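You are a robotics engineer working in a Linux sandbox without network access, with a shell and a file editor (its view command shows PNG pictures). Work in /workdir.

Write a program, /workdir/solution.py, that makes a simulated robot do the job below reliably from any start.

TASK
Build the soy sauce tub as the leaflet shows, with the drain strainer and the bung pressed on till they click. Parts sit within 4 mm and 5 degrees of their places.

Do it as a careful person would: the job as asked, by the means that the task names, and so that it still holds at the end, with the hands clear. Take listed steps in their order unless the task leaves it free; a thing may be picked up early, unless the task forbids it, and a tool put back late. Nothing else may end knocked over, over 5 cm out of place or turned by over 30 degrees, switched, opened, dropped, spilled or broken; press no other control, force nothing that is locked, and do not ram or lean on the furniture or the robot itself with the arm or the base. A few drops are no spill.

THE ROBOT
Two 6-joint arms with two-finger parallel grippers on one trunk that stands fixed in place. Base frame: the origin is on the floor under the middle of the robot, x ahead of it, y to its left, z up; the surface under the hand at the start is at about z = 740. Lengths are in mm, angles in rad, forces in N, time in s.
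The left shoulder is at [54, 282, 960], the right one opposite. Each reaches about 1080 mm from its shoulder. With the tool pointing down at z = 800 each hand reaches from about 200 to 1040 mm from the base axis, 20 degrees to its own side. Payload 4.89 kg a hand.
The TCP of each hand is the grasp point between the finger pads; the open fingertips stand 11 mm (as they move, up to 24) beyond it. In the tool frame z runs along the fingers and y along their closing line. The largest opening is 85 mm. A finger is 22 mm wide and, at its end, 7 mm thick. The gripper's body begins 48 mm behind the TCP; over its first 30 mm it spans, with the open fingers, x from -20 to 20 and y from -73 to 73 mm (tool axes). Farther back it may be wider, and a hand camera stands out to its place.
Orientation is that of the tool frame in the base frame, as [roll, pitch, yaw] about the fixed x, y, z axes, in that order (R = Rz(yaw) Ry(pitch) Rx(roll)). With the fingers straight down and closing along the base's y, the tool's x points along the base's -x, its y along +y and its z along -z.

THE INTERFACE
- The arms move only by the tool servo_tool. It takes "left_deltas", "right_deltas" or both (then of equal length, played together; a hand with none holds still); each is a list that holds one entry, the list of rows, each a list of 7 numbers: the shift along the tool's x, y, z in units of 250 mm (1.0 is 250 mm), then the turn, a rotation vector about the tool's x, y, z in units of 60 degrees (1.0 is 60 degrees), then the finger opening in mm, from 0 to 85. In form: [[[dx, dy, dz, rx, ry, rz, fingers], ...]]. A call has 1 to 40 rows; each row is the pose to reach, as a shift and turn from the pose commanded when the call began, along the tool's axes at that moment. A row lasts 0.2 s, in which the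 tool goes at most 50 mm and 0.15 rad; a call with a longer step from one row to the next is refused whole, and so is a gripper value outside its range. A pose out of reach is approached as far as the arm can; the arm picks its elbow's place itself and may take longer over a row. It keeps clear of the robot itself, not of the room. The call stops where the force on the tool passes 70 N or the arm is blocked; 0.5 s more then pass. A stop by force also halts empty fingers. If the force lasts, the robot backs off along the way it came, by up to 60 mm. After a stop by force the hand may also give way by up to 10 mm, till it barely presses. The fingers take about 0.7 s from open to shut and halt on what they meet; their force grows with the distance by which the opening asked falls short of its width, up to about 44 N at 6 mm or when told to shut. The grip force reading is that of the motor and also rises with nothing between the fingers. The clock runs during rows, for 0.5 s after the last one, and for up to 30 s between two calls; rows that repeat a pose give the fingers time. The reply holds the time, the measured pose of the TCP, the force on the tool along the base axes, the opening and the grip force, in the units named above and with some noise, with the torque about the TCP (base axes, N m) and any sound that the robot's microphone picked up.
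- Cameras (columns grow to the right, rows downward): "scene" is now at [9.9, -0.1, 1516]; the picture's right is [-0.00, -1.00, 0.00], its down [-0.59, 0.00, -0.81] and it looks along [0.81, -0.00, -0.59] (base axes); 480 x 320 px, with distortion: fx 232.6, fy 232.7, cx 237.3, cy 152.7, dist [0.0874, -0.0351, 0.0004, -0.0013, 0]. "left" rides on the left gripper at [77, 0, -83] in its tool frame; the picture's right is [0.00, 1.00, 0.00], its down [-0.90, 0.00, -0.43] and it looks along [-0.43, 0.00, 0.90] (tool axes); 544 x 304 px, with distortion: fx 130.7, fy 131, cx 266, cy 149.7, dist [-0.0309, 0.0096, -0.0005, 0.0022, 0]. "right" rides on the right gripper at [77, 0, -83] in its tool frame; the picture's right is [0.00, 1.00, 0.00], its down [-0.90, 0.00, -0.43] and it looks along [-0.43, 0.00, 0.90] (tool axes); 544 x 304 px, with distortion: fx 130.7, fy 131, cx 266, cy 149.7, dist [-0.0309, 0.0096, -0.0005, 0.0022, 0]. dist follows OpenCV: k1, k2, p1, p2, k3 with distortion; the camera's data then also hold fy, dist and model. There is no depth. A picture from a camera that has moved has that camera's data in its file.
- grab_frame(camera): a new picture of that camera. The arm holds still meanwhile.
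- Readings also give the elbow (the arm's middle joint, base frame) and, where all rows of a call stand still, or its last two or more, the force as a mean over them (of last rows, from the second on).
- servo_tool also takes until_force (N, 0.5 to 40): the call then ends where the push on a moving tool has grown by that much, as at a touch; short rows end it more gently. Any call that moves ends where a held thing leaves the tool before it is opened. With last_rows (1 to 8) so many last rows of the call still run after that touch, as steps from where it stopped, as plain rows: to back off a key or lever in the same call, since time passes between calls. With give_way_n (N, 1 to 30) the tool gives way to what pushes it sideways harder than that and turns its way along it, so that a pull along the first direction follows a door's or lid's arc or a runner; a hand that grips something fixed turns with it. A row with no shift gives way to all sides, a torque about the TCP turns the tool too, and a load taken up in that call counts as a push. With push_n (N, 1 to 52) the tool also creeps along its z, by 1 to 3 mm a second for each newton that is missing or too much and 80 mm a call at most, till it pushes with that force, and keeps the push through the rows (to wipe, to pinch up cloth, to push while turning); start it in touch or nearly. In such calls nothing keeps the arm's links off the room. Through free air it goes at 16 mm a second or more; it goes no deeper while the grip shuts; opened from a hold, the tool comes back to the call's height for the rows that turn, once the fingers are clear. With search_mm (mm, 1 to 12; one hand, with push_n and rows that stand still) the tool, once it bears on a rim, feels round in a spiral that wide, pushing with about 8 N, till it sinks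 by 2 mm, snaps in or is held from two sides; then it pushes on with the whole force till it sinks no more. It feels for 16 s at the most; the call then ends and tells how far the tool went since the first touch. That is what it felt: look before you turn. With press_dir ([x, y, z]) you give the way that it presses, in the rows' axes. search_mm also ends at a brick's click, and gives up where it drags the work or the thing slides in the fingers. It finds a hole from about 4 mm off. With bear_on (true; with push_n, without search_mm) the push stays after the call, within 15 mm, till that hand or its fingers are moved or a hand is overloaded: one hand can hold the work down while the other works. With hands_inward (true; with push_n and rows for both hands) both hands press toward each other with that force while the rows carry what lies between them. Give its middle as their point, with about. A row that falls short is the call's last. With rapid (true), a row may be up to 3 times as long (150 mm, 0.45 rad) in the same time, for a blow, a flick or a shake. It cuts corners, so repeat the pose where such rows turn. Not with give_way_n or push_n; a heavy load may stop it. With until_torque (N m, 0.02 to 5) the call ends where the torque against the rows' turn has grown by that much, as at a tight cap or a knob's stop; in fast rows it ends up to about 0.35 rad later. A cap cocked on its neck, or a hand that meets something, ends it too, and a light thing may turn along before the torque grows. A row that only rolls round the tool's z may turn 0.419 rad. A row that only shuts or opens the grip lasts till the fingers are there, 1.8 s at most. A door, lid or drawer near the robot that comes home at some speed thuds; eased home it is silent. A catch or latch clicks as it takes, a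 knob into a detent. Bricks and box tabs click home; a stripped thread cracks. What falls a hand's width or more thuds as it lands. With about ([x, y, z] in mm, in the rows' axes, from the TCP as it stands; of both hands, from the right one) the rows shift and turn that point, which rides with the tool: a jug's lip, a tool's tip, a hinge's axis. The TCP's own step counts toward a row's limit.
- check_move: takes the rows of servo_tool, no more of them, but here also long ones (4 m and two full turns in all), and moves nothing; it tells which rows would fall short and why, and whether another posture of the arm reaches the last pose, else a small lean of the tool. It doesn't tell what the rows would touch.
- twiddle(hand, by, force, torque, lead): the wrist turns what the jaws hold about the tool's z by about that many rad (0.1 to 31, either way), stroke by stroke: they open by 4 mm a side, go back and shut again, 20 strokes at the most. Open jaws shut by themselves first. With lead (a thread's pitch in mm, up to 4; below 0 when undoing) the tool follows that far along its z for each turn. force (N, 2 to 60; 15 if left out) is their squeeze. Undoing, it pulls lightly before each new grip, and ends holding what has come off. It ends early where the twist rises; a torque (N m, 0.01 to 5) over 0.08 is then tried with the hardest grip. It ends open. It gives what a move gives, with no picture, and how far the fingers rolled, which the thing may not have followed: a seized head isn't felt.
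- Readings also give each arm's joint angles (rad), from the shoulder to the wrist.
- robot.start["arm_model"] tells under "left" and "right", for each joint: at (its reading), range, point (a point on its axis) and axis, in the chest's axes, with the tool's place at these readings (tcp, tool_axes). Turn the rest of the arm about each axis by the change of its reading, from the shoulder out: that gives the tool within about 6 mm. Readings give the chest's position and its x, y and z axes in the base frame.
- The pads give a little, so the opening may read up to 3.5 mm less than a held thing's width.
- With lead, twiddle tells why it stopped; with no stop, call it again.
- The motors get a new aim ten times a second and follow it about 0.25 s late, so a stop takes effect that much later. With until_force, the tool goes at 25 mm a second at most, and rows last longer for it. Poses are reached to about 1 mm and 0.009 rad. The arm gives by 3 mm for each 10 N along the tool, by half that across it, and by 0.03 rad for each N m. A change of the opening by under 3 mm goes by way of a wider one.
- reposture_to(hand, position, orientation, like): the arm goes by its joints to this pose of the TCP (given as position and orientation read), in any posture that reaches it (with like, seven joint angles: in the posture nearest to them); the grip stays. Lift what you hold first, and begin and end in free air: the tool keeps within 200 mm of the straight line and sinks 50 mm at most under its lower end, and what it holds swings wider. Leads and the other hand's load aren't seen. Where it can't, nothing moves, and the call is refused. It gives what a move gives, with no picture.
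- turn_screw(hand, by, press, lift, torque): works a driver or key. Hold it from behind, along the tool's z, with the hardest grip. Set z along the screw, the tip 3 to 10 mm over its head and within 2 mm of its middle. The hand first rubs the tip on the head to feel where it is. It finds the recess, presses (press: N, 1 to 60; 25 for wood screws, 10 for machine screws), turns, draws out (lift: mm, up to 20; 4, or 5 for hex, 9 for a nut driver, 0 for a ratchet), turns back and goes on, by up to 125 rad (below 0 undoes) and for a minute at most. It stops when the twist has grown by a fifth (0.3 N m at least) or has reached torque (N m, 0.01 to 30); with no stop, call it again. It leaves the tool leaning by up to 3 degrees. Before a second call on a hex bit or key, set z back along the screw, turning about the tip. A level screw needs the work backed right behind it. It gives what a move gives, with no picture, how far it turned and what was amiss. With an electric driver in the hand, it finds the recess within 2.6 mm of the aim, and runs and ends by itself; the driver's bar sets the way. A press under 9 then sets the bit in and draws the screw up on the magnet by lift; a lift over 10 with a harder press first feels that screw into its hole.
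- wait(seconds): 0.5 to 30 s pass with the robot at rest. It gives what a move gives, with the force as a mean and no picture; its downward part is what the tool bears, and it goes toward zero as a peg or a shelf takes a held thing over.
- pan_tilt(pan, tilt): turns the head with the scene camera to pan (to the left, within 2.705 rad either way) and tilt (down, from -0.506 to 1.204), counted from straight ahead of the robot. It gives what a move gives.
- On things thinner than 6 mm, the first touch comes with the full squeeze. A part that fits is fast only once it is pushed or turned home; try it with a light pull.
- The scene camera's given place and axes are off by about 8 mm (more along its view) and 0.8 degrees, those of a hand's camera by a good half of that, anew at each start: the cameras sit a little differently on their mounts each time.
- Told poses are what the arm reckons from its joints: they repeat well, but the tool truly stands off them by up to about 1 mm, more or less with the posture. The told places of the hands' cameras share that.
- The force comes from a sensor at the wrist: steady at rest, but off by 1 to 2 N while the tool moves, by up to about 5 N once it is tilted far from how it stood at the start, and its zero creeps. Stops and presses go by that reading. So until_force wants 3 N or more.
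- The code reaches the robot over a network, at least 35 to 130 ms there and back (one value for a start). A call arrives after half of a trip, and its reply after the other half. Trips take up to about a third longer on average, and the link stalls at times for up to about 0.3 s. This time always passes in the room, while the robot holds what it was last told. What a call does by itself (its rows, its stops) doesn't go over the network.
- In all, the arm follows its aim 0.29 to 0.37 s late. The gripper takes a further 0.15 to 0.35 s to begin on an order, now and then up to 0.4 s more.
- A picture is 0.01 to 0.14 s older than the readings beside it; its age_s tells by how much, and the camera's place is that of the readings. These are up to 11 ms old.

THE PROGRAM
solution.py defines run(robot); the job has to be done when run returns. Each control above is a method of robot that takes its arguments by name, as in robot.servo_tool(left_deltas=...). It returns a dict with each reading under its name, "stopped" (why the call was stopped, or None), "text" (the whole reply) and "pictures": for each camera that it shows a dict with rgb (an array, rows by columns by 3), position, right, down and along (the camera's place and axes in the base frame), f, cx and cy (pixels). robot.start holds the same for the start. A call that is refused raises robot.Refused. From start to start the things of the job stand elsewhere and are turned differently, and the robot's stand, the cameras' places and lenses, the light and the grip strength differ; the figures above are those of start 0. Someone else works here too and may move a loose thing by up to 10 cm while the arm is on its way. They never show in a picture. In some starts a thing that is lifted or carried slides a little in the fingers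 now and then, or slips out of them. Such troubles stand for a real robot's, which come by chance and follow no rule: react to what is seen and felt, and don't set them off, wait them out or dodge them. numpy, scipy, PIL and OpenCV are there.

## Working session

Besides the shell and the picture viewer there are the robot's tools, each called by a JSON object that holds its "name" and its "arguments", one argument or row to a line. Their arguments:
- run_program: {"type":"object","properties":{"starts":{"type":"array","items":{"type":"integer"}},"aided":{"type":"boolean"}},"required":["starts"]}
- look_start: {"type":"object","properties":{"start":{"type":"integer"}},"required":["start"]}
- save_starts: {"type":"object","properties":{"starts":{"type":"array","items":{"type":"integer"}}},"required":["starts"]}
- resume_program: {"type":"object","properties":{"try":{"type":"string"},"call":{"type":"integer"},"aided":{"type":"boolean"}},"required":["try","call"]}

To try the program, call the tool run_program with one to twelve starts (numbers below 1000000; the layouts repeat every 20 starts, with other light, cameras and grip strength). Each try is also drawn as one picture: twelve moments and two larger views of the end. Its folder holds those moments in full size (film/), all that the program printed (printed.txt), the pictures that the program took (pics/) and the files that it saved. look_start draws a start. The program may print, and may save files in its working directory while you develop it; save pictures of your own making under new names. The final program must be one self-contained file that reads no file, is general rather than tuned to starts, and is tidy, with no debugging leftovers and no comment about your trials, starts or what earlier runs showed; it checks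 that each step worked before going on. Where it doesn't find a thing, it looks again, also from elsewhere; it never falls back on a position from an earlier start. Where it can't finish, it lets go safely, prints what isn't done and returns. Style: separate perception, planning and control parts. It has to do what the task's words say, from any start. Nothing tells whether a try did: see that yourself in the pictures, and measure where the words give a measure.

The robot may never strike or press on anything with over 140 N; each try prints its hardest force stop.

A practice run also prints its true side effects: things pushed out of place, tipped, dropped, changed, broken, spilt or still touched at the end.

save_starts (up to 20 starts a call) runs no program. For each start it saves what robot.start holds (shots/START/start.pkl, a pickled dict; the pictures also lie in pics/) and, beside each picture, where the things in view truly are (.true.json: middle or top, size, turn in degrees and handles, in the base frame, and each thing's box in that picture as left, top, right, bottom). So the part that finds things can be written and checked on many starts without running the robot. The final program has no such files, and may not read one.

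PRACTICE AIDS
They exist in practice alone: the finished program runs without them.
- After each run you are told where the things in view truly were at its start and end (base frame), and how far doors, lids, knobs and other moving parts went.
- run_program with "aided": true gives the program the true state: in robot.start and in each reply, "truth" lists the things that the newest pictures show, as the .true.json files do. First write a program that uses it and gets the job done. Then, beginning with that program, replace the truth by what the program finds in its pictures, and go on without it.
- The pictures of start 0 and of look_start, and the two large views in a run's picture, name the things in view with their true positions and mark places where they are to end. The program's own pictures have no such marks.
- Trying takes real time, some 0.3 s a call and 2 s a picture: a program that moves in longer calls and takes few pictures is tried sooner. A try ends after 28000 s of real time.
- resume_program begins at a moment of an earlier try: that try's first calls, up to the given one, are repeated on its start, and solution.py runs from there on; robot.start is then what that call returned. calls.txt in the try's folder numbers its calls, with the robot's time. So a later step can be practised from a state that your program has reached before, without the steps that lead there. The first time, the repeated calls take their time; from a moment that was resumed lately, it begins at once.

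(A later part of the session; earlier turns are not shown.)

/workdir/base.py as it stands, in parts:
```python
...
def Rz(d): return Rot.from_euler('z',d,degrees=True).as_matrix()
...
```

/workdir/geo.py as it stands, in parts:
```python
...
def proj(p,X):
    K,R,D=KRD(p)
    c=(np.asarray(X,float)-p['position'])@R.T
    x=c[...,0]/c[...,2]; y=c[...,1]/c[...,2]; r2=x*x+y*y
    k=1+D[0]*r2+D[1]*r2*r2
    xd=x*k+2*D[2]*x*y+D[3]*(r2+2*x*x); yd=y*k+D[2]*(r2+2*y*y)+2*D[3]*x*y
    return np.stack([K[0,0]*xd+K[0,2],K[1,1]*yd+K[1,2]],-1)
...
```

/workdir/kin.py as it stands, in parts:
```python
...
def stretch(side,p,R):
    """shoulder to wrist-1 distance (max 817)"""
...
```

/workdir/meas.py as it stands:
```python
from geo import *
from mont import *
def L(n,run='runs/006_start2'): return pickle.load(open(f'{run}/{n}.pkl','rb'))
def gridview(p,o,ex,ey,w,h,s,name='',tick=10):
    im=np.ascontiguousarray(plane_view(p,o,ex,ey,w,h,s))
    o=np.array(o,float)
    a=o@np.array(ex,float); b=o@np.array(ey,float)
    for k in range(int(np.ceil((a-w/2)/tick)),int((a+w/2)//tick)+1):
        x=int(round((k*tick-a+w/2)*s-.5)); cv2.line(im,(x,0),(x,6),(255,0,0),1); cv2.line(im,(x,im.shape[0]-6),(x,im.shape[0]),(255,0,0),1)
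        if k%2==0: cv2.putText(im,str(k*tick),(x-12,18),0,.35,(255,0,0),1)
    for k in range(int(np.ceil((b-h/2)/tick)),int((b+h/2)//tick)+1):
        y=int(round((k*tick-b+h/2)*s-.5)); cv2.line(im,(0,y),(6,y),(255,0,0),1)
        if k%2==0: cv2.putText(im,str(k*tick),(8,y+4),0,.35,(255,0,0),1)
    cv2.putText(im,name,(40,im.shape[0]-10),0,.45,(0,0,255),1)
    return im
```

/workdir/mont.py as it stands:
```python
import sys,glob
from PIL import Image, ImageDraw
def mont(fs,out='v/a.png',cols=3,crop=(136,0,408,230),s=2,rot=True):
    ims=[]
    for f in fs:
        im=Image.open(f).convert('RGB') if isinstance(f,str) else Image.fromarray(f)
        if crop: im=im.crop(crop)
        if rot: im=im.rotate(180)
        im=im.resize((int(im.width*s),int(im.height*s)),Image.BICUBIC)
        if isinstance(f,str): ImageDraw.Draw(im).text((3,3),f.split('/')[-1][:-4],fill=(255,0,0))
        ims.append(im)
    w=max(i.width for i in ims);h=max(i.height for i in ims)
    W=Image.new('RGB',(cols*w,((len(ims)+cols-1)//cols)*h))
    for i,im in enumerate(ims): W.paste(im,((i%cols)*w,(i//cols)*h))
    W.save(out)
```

{"name": "run_program", "arguments": {
  "starts": [2],
  "aided": true
}}

```text
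start 2: the program ran to its end; ended at 184 s after 151 calls; force stops 0; side effects: tub stave5 is still touched; picture: runs/007_start2/film.png
truly, at the start (base frame, mm): tub bottom middle [824.0, -30.0, 780.0], turned -95.0 degrees; stave middle [820.0, 355.0, 812.0], turned -90.0 degrees; stave middle [820.0, 307.0, 812.0], turned -90.0 degrees; stave middle [820.0, 259.0, 812.0], turned -90.0 degrees; stave middle [820.0, 211.0, 812.0], turned -90.0 degrees; stave middle [820.0, 163.0, 812.0], turned -90.0 degrees; stave middle [820.0, 115.0, 812.0], turned -90.0 degrees; stave middle [915.0, 355.0, 812.0], turned -90.0 degrees; stave middle [915.0, 307.0, 812.0], turned -90.0 degrees; stave middle [915.0, 259.0, 812.0], turned -90.0 degrees; stave middle [915.0, 211.0, 812.0], turned -90.0 degrees; stave middle [915.0, 163.0, 812.0], turned -90.0 degrees; stave middle [915.0, 115.0, 812.0], turned -90.0 degrees; broad hoop middle [871.0, -263.0, 763.0], turned -90.0 degrees; narrow hoop middle [701.0, -263.0, 758.0], turned -90.0 degrees; drip dish middle [738.0, 135.0, 757.0], turned -90.0 degrees
truly, at the end (base frame, mm): tub bottom middle [824.0, -30.0, 780.0], turned -95.0 degrees; stave middle [820.0, 355.0, 812.0], turned -90.0 degrees; stave middle [820.0, 307.0, 812.0], turned -90.0 degrees; stave middle [820.0, 259.0, 812.0], turned -90.0 degrees; stave middle [820.0, 211.0, 812.0], turned -90.0 degrees; stave middle [820.0, 163.0, 812.0], turned -90.0 degrees; stave middle [699.0, 0.0, 960.0], turned 90.0 degrees; stave middle [915.0, 355.0, 812.0], turned -90.0 degrees; stave middle [915.0, 307.0, 812.0], turned -90.0 degrees; stave middle [915.0, 259.0, 812.0], turned -90.0 degrees; stave middle [915.0, 211.0, 812.0],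 turned -90.0 degrees; stave middle [915.0, 163.0, 812.0], turned -90.0 degrees; stave middle [915.0, 115.0, 812.0], turned -90.0 degrees; broad hoop middle [871.0, -263.0, 763.0], turned -90.0 degrees; narrow hoop middle [701.0, -263.0, 758.0], turned -90.0 degrees; drip dish middle [738.0, 135.0, 757.0], turned -90.0 degrees
t [-0.07 -0.05 -0.19] f [ 0.3 -0.9 -0.7] gap 85.2 None pics []
left t 140.5 to [874.14 -47.14 877.  ] at [874.1 -47.6 876.4] err [-0.04 -0.46 -0.6 ] rot [-0.17  0.22  0.  ] f [ 0.  -1.2 -0.5] gap 85.2 None pics []
left t 146.2 to [845.86 -47.14 877.  ] at [846.1 -47.  876.7] err [ 0.24  0.14 -0.3 ] rot [ 0.07 -0.09 -0.1 ] f [-0.3 -0.2 -0.4] gap 85.2 None pics []
left t 152.7 to [880. -33. 877.] at [880.  -32.5 877.4] err [0.  0.5 0.4] rot [ 0.11  0.15 -0.22] f [-0.1 -0.8 -0.1] gap 85.2 None pics []
left t 159.7 to [820. 115. 930.] at [820.  115.  928.6] err [ 0.   0.  -1.4] rot [0.29 0.09 0.07] f [ 0.3  0.1 -0.3] gap 40.0 None pics []
left t 160.8 to [820. 115. 900.] at [820.4 115.4 900.1] err [0.4 0.4 0.1] rot [-0.06 -0.06  0.23] f [-0.1  0.2 -0.3] gap 40.0 None pics []
left t 161.7 to [820. 115. 862.] at [819.8 115.4 862. ] err [-0.2  0.4  0. ] rot [0. 0. 0.] f [0.3 0.1 0.2] gap 40.0 None pics []
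left t 164.3 to [819.8 115.4 862. ] at [819.8 115.5 861.8] err [ 0.   0.1 -0.2] rot [0. 0. 0.] f [0.1 0.  0.1] gap 15.6 None pics []
35.4
left t 166.0 to [820. 115. 900.] at [820.2 114.4 899.4] err [ 0.2 -0.6 -0.6] rot [0. 0. 0.] f [ 0.  -0.2 -0.7] gap 15.6 None pics []
left t 167.5 to [ 820.  115. 1010.] at [ 820.1  115.7 1010. ] err [0.1 0.7 0. ] rot [-0.    0.06  0.  ] f [ 0.   0.4 -0.7] gap 15.6 None pics []
left t 169.6 to [ 700.    0. 1010.] at [ 699.4    0.5 1010.6] err [-0.6  0.5  0.6] rot [ 0.   -0.06 -0.  ] f [ 0.1  0.5 -0.8] gap 15.6 None pics []
right t 173.1 to [ 700. -150.  950.] at [ 699.1 -149.9  947.6] err [-0.9  0.1 -2.4] rot [-0.18  0.56 -0.13] f [-0.4  1.7  1.2] gap 85.2 None pics []
right t 174.8 to [700. -15. 880.] at [699.9 -15.5 879.8] err [-0.1 -0.5 -0.2] rot [-0.11  0.09 -0.08] f [-1.   1.4  1.4] gap 85.2 None pics []
right t 175.7 to [700. -15. 900.] at [700.  -15.  899.8] err [ 0.   0.  -0.2] rot [-0.   -0.06 -0.1 ] f [-1.3  1.7  0.7] gap 85.2 None pics []
left t 177.7 to [ 700.    0. 1010.] at [ 700.3   -0.3 1010.2] err [ 0.3 -0.3  0.2] rot [-0.31  0.15 -0.41] f [-0.1  0.7 -0.4] gap 15.6 None pics []
left t 179.8 to [ 700.    0. 1010.] at [ 700.2   -0.1 1009.9] err [ 0.2 -0.1 -0.1] rot [0.21 0.11 0.09] f [ 0.4  0.3 -0.9] gap 15.6 None pics []
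left t 181.8 to [ 700.    0. 1010.] at [ 700.1   -0.2 1010.2] err [ 0.1 -0.2  0.2] rot [ 0.15 -0.02  0.13] f [ 0.   0.3 -0.4] gap 15.6 None pics []
left t 183.9 to [ 700.    0. 1010.] at [ 699.4    0.  1009.8] err [-0.6  0.  -0.2] rot [-0.23 -0.03 -0.01] f [-0.2  0.3 -0.3] gap 15.6 None pics []
```

```bash
cd /workdir; sed -n 1,38p runs/007_start2/printed.txt | cut -c1-125;  python3 -c "
from meas import *
r='runs/007_start2'
ims=[]
for k in range(5):
    ims.append(gridview(L(f'ten{k}',r),[700,0,935],[1,0,0],[0,0,-1],56,100,5,f'ten{k}'))
mont(ims,cols=5,crop=None,s=1,rot=False)
"
```

```text
left t 1.5 to [750. 250. 950.] at [749.9 250.1 950.7] err [-0.1  0.1  0.7] rot [ 0.03  0.17 -0.02] f [-0.8 -0.1 -0.2] gap 85.
zero [ 0.   0.5 -0.1] [0.02 0.   0.02] [ 0.2  0.2 -0.2] [-0.03  0.04  0.  ]
zero [ 0.   0.5 -0.1] [0.02 0.   0.02] [-0.2  0.1 -0.4] [-0.02 -0.02  0.  ]
zero [ 0.   0.5 -0.1] [0.02 0.   0.02] [-0.1  0.2 -0.2] [-0.03 -0.01  0.  ]
wait [ 0.   0.5 -0.1] [0.02 0.   0.02] [ 0.2  0.2 -0.4] [-0.03  0.02  0.01]
wait [ 0.   0.5 -0.1] [0.02 0.   0.02] [ 0.1  0.3 -0.4] [-0.04  0.01  0.  ]
wait [ 0.   0.5 -0.1] [0.02 0.   0.02] [-0.3  0.3 -0.2] [-0.04 -0.04  0.  ]
(0.3, 0, 0) [ 0.   0.5 -0.1] [0.02 0.   0.02] [-0.1  0.5 -0.3] [-0.07 -0.02  0.  ]
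(0.3, 0, 0) [-1.1  0.5  0.1] [0.02 0.   0.02] [ 0.1  0.5 -0.3] [-0.07  0.01  0.01]
(0.3, 0, 0) [-1.1  0.5  0.1] [0.02 0.   0.02] [-0.5  0.  -0.4] [ 0.   -0.08  0.02]
(0.3, 0, 0) [-1.1  0.5  0.1] [0.02 0.   0.02] [-0.2  0.3 -0.5] [-0.04 -0.04  0.  ]
(-0.3, 0, 0) [-1.1  0.5  0.1] [0.02 0.   0.02] [ 0.   0.3 -0.5] [-0.04 -0.01  0.  ]
(-0.3, 0, 0) [-1.1  0.5  0.1] [0.02 0.   0.02] [-0.2  0.3 -0.6] [-0.04 -0.03  0.  ]
(-0.3, 0, 0) [-0.1  0.5  0.2] [0.02 0.   0.02] [-0.4  0.6 -0.2] [-0.07 -0.06  0.  ]
(-0.3, 0, 0) [0.  0.5 0.1] [0.02 0.   0.02] [-0.2  0.3 -0.4] [-0.04 -0.03  0.  ]
(0, 0.3, 0) [0.  0.5 0.1] [0.02 0.   0.02] [-0.5 -0.2 -0.3] [ 0.04 -0.07  0.  ]
(0, 0.3, 0) [0.  0.5 0.1] [0.02 0.   0.02] [-0.6 -0.1 -0.1] [ 0.03 -0.09  0.  ]
(0, 0.3, 0) [0.  0.5 0.1] [0.02 0.   0.02] [-0.6 -0.4 -0.4] [ 0.06 -0.09  0.  ]
(0, 0.3, 0) [0.1 1.5 0.1] [0.02 0.   0.02] [-0.4  0.3 -0.2] [-0.02 -0.08  0.01]
(0, -0.3, 0) [0.1 1.4 0.1] [0.02 0.   0.02] [-0.1  0.5 -0.5] [-0.06 -0.03  0.02]
(0, -0.3, 0) [0.  0.5 0.2] [0.02 0.   0.02] [-0.2  0.3 -0.3] [-0.04 -0.04 -0.01]
(0, -0.3, 0) [0.  0.5 0.2] [0.02 0.   0.02] [ 0.   0.3 -0.3] [-0.04  0.   -0.01]
(0, -0.3, 0) [0.  0.5 0.2] [0.02 0.   0.02] [ 0.1  0.  -0.3] [-0.01  0.02  0.  ]
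(0, 0, 2) [-0.3  0.5 -2.2] [0.02 0.   0.02] [-0.1  0.4  0.1] [-0.06 -0.01  0.  ]
(0, 0, 2) [ 0.   0.6 -3.9] [0.02 0.   0.02] [-0.1  0.2  0. ] [-0.01 -0.02  0.  ]
(0, 0, 2) [-0.1  0.4 -6. ] [0.02 0.   0.02] [ 0.1  0.5 -0.1] [-0.07  0.03  0.  ]
(0, 0, -2) [-0.2  0.5 -4.2] [0.02 0.   0.02] [-0.3  0.4  0. ] [-0.05 -0.04  0.  ]
(0, 0, -2) [ 0.   0.5 -2.1] [0.02 0.   0.02] [ 0.3  0.1 -0.5] [0.   0.05 0.  ]
(0, 0, -2) [ 0.   0.5 -0.2] [0.02 0.   0.02] [ 0.   0.2 -0.4] [-0.02 -0.02 -0.02]
(0, 0, 20) [ -0.3   0.4 -19.8] [0.02 0.   0.02] [ 0.2 -0.3 -0.1] [0.05 0.03 0.  ]
(0, 0, -20) [-0.1  0.5 -0.4] [0.02 0.   0.02] [ 0.2  0.7 -0.3] [-0.1   0.03 -0.01]
(0, 0, 20) [  0.    0.7 -19.3] [0.02 0.   0.02] [-0.1  0.3 -0.2] [-0.02 -0.01  0.01]
(0, 0, -20) [-0.1  0.5  0.1] [0.02 0.   0.02] [-0.1  0.3 -0.5] [-0.03  0.    0.  ]
left t 32.5 to [750. 250. 950.] at [750.  249.3 950.3] err [ 0.  -0.7  0.3] rot [0.02 0.   0.02] f [ 0.5  0.5 -0.3] gap 85.2 
left t 33.4 to [750. 250. 950.] at [750.2 250.6 949.9] err [ 0.2  0.6 -0.1] rot [0.02 0.   0.02] f [0.  0.2 0.3] gap 85.2 Non
left t 34.3 to [750. 250. 950.] at [750.  249.6 950.1] err [ 0.  -0.4  0.1] rot [0.02 0.   0.02] f [-0.1  0.5  0.1] gap 85.2 
left t 35.3 to [750. 250. 950.] at [750.  249.5 950.1] err [ 0.  -0.5  0.1] rot [0.02 0.   0.02] f [ 0.   0.4 -0.1] gap 85.2 
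left t 36.3 to [750. 250. 950.] at [750.  250.7 950.1] err [0.  0.7 0.1] rot [0.02 0.   0.02] f [-0.1  0.3  0.2] gap 85.2 Non
```

View /workdir/v/a.png

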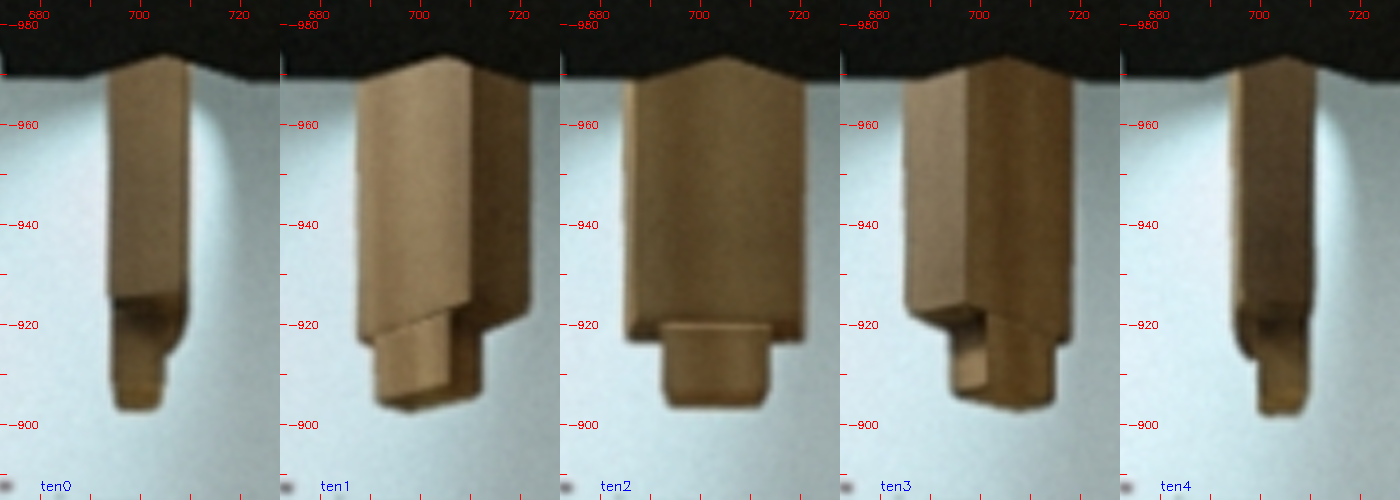

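```bash
cd /workdir
cat > fit0.py <<'EOF'
from meas import *
from base import *
from scipy.optimize import least_squares
from scipy.ndimage import map_coordinates
def adj(p,h,intr=None):
    q=dict(p); R=np.array([p['right'],p['down'],p['along']]).T
    u,_,vt=np.linalg.svd(R);R=u@vt
    q['position']=p['position']+R@h[:3]; R2=R@Rot.from_rotvec(h[3:6]/100).as_matrix()
    q['right'],q['down'],q['along']=R2.T
    if intr is not None:
        q['f']=p['f']+intr[0];q['fy']=p['fy']+intr[0];q['cx']=p['cx']+intr[1];q['cy']=p['cy']+intr[2];q['dist']=p['dist']+np.array([intr[3]/100,0,0,0,0])
    return q
def mort(tub,g):
    r,w,t=g; X=[];N=[]
    for k in range(12):
        R=Rz(tub[3]+30*k)
        for s in (-1,1):
            for u in np.linspace(-.36,.36,6): X.append(R@[r+s*t/2,u*w,0]);N.append(R@[s,0,0])
            for u in np.linspace(-.25,.25,3): X.append(R@[r+u*t,s*w/2,0]);N.append(R@[0,s,0])
    return np.array(X)+tub[:3],np.array(N)
def measure(p,X,N,rng):
    T=np.cross([0,0,1.],N); uv=proj(p,X); t=proj(p,X+.1*T)-uv; t/=np.linalg.norm(t,axis=1,keepdims=True)
    n=np.c_[-t[:,1],t[:,0]]; n*=np.sign(np.sum(n*(proj(p,X+.1*N)-uv),1))[:,None]
    g=p['rgb'].astype(np.float32)@np.array([.5,.35,.15],np.float32)
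    s=np.arange(-rng-1,rng+1.01,.25)
    P=uv[:,None,None,:]+s[None,:,None,None]*n[:,None,None,:]+np.array([-.7,0,.7])[None,None,:,None]*t[:,None,None,:]
    pr=map_coordinates(g,[P[...,1],P[...,0]],order=3,mode='nearest').mean(2)
    d=pr[:,6:]-pr[:,:-6]; sd=s[3:-3]
    i=np.clip(d.argmax(1),1,len(sd)-2); a=np.arange(len(i))
    y0,y1,y2=d[a,i-1],d[a,i],d[a,i+1]; off=sd[i]+.25*np.clip(.5*(y0-y2)/np.minimum(y0-2*y1+y2,-1e-6),-1,1)
    ok=(y1>6)&(uv[:,0]>4)&(uv[:,0]<540)&(uv[:,1]>4)&(uv[:,1]<300)&(np.abs(off)<rng-.2)&(pr[:,-1]>35)
    return uv+n*off[:,None],n,ok
if __name__=='__main__':
  for side in ('right','left'):
    P=[L(f'cal_{side}{i}','runs/007_start2') for i in range(10)]
    tub=np.array([859.9,-33.1,812,-5]); g=np.array([67,21,11.])
    # per view start: grid search on xy
    H=[]
    for p in P:
        best=None
        gr=cv2.GaussianBlur(p['rgb'].astype(np.float32).mean(2),(0,0),1)
        X,N=mort(tub,g)
        for dx in range(-10,11):
            for dy in range(-10,11):
                a=proj(p,X+[dx,dy,0]+1.5*N);b=proj(p,X+[dx,dy,0]-1.5*N)
                sc=np.clip(map_coordinates(gr,a.T[::-1],order=1)-map_coordinates(gr,b.T[::-1],order=1),-20,20).mean()
                if best is None or sc>best[0]: best=(sc,dx,dy)
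        R=np.array([p['right'],p['down'],p['along']]); h=np.r_[-R@[best[1],best[2],0],0,0,0]
        for rng in (3,2,1.5):
            m,n,ok=measure(adj(p,h),X,N,rng)
            h=least_squares(lambda h:np.sum((proj(adj(p,h),X)-m)*n,1)[ok],h,loss='soft_l1',f_scale=.3).x
        H.append((m,n,ok))
    for mode in ('rigid','intr','free'):
        def un(x): return x[:6],x[6:10],x[10:13],x[13],x[14:18],x[18:].reshape(-1,6)
        def res(x):
            h,tub,g,b,intr,dv=un(x); X,N=mort(tub,g); out=[]
            for p,(m,n,ok),d in zip(P,H,dv):
                q=adj(adj(p,d),h,intr)
                out.append((np.sum((proj(q,X)-m)*n,1)+b)[ok])
            out.append(intr*(100 if mode=='rigid' else .01)); out.append((dv*([3,3,3,10,10,10] if mode=='free' else 300)).ravel())
            return np.concatenate(out)
        r=least_squares(res,np.r_[np.zeros(6),tub,g,0,np.zeros(4),np.zeros(60)],loss='soft_l1',f_scale=.3)
        h,t,gg,b,intr,dv=un(r.x); print(side,mode,'h',h,'tub',t,'g',gg,'b %.2f'%b,'intr',intr,'mad %.3f'%np.median(np.abs(r.fun)))
        if mode=='free': print(dv)
EOF
time python3 fit0.py
```

```text
right rigid h [ 1.04 -3.47  3.06  0.24  0.33 -0.52] tub [860.17 -33.12 811.81  -5.11] g [63.98 21.09 10.98] b -0.32 intr [ 0. -0. -0. -0.] mad 0.096
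right intr h [ 1.06 -3.51  3.35  0.41 -0.06 -0.49] tub [860.16 -33.11 811.81  -5.15] g [63.97 21.12 11.04] b -0.33 intr [-0.03 -0.56 -0.27 -0.24] mad 0.091
right free h [ 1.35 -3.48  3.76  0.48 -0.17 -0.4 ] tub [860.16 -33.04 811.91  -5.24] g [63.79 21.06 11.  ] b -0.33 intr [-0.09 -0.44 -0.34 -0.24] mad 0.072
[[ 0.    0.01  0.   -0.    0.   -0.  ]
 [-0.    0.12  0.08 -0.01 -0.    0.  ]
 [ 0.04 -0.04 -0.05  0.01  0.01  0.01]
 [-0.09 -0.11  0.01  0.01 -0.   -0.01]
 [-0.05 -0.02 -0.01  0.   -0.01  0.  ]
 [ 0.01 -0.06  0.12  0.01  0.   -0.  ]
 [ 0.24  0.02 -0.05 -0.    0.02 -0.  ]
 [ 0.02  0.11 -0.01 -0.01  0.    0.01]
 [-0.06  0.11 -0.05 -0.01 -0.01  0.  ]
 [-0.01 -0.09  0.    0.   -0.01  0.  ]]
left rigid h [ 3.78  3.06  5.4  -0.16  0.04 -0.46] tub [859.75 -33.29 811.93  -5.2 ] g [63.81 20.98 10.9 ] b -0.21 intr [ 0. -0. -0. -0.] mad 0.097
left intr h [ 3.73  3.07  6.79  0.33 -0.31 -0.47] tub [859.77 -33.29 812.39  -5.23] g [63.37 20.86 10.87] b -0.23 intr [-0.38 -0.57 -0.73 -0.2 ] mad 0.085
left free h [ 3.76  3.07  6.87  0.33 -0.28 -0.42] tub [859.77 -33.28 812.18  -5.26] g [63.63 20.97 10.96] b -0.24 intr [-0.73 -0.49 -0.72 -0.55] mad 0.062
[[-0.03  0.15 -0.04 -0.01 -0.01  0.  ]
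 [ 0.05  0.04 -0.08 -0.    0.    0.01]
 [-0.05  0.1  -0.04 -0.01 -0.01  0.01]
 [-0.01 -0.01  0.04 -0.01  0.01 -0.02]
 [ 0.06  0.03  0.03 -0.01  0.01 -0.  ]
 [ 0.08 -0.06  0.18  0.01  0.01 -0.  ]
 [-0.   -0.08  0.    0.01 -0.    0.01]
 [ 0.16 -0.05  0.03  0.01  0.01  0.  ]
 [-0.09  0.01 -0.01  0.   -0.02 -0.  ]
 [-0.16 -0.07 -0.03  0.   -0.01 -0.  ]]
real	0m27.003s
user	0m43.960s
sys	0m0.150s
```

```bash
cd /workdir
cat > cal2.py <<'EOF'
from fit0 import *
HH={'right':np.array([1.06,-3.51,3.3,.5,-.03,-.49]),'left':np.array([3.76,3.07,5.6,.15,-.27,-.46])}
def C(n,run='runs/006_start2',side=None):
    p=L(n,run); side=side or p.get('side') or ('left' if n.split('_')[0] in('lid','bung','dish','stave') else 'right')
    return adj(p,HH[side],[0,-.5,-.5,0])
if __name__=='__main__':
  for side in ('right','left'):
    P=[L(f'cal_{side}{i}','runs/007_start2') for i in range(10)]
    x=np.r_[HH[side],859.9,-33.1,812,-5.2,0]; g=[64,21,11]
    for it in range(2):
        X,N=mort(x[6:10],g); H=[measure(adj(p,x[:6],[0,-.5,-.5,0]),X,N,1.5) for p in P]
        def res(x):
            X,N=mort(x[6:10],g)
            return np.concatenate([(np.sum((proj(adj(p,x[:6],[0,-.5,-.5,0]),X)-m)*n,1)+x[10])[ok] for p,(m,n,ok) in zip(P,H)])
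        r=least_squares(res,x,loss='soft_l1',f_scale=.3); x=r.x
    print(side,list(map(float,x.round(3))),np.median(np.abs(r.fun)))
EOF
python3 cal2.py
```

```text
right [1.057, -3.512, 3.21, 0.57, -0.018, -0.492, 860.166, -33.11, 811.803, -5.149, -0.303] 0.09496730184905638
left [3.736, 2.914, 5.36, 0.144, -0.248, -0.478, 859.767, -33.304, 811.673, -5.213, -0.225] 0.09302942313616927
```

```bash
cd /workdir; sed -i "s/^HH=.*/HH={'right':np.array([1.057, -3.512, 3.21, 0.57, -0.018, -0.492]),'left':np.array([3.736, 2.914, 5.36, 0.144, -0.248, -0.478])}/" cal2.py
cat > model0.py <<'EOF'
"""multi-view edge fit of parametric convex prisms, for measuring"""
from cal2 import *
def prism(poly,z0,z1,poly1=None):
    poly=np.array(poly,float); poly1=poly if poly1 is None else np.array(poly1,float)
    return np.c_[poly,np.full(len(poly),z0)],np.c_[poly1,np.full(len(poly),z1)]
def box(x0,x1,y0,y1,z0,z1): return prism([(x0,y0),(x1,y0),(x1,y1),(x0,y1)],z0,z1)
def circ(r,c=(0,0),n=32): a=np.arange(n)*2*np.pi/n; return np.c_[c[0]+r*np.cos(a),c[1]+r*np.sin(a)]
def cyl(r,z0,z1,r1=None,c=(0,0)): return prism(circ(r,c),z0,z1,circ(r if r1 is None else r1,c))
def draw(p,solids,R,t,s=6,size=(64,64),cen=None,name=''):
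    pts=np.concatenate([np.concatenate(b) for b in solids])@R.T+t
    uv=proj(p,pts); c=(uv.min(0)+uv.max(0))/2 if cen is None else proj(p,np.array(cen,float))
    M=np.array([[-s,0,s*(c[0]+size[0]/2)],[0,-s,s*(c[1]+size[1]/2)]])
    im=cv2.warpAffine(p['rgb'],M,(int(size[0]*s),int(size[1]*s)),flags=cv2.INTER_CUBIC)
    im=np.ascontiguousarray((255*(im/255.)**.6).astype(np.uint8))
    for a,b in solids:
        a=a@R.T+t;b=b@R.T+t; n=len(a)
        segs=[(a[i],a[(i+1)%n]) for i in range(n)]+[(b[i],b[(i+1)%n]) for i in range(n)]+([(a[i],b[i]) for i in range(n)] if n<12 else [])
        for u,v in segs:
            k=max(1,int(np.linalg.norm(u-v)/2.5))
            for q in proj(p,u+np.linspace(0,1,k,endpoint=False)[:,None]*(v-u))@M[:,:2].T+M[:,2]:
                cv2.circle(im,(int(q[0]*16),int(q[1]*16)),10,(0,255,255),-1,cv2.LINE_AA,4)
    cv2.putText(im,name,(3,12),0,.4,(255,0,0),1)
    return im
EOF
python3 -c "
from model0 import *
X=[0,-1,0];Y=[-1,0,0];Z=[0,0,-1]
def G(*a):
    im=gridview(*a,tick=5); return (255*(im/255.)**.6).astype(np.uint8)
ims=[G(C('sp_top'),[786,-392,778],X,Y,90,60,4.6,'z778'),
G(C('sp_side'),[775,-392,768],X,Z,90,60,4.6,'x775'),
G(C('sp_end'),[786,-431,768],[1,0,0],Z,90,60,4.6,'y-431'),
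G(C('key_top'),[686,-408,786],X,Y,90,60,4.6,'z786'),
G(C('key_side'),[681,-408,770],X,Z,90,60,4.6,'x681'),
G(C('key_end'),[686,-423,770],[1,0,0],Z,90,60,4.6,'y-423'),
G(C('st_top'),[901,-413,778],X,Y,90,60,4.6,'z778'),
G(C('st_end'),[901,-413,768],[1,0,0],Z,90,60,4.6,'y-413'),
G(C('bung_side'),[660,165,768],X,Z,90,60,4.6,'x660'),
G(C('bung_top'),[660,165,780],X,Y,90,60,4.6,'z780'),
G(C('dish_top'),[738,135,764],X,Y,90,60,4.6,'z764'),
G(C('tub_front'),[776,-25.5,785],Rz(-5.15)@X,Z,90,60,4.6,'x776'),
]
mont(ims,cols=4,crop=None,s=1,rot=False)
"
```

```text
(no output)
```

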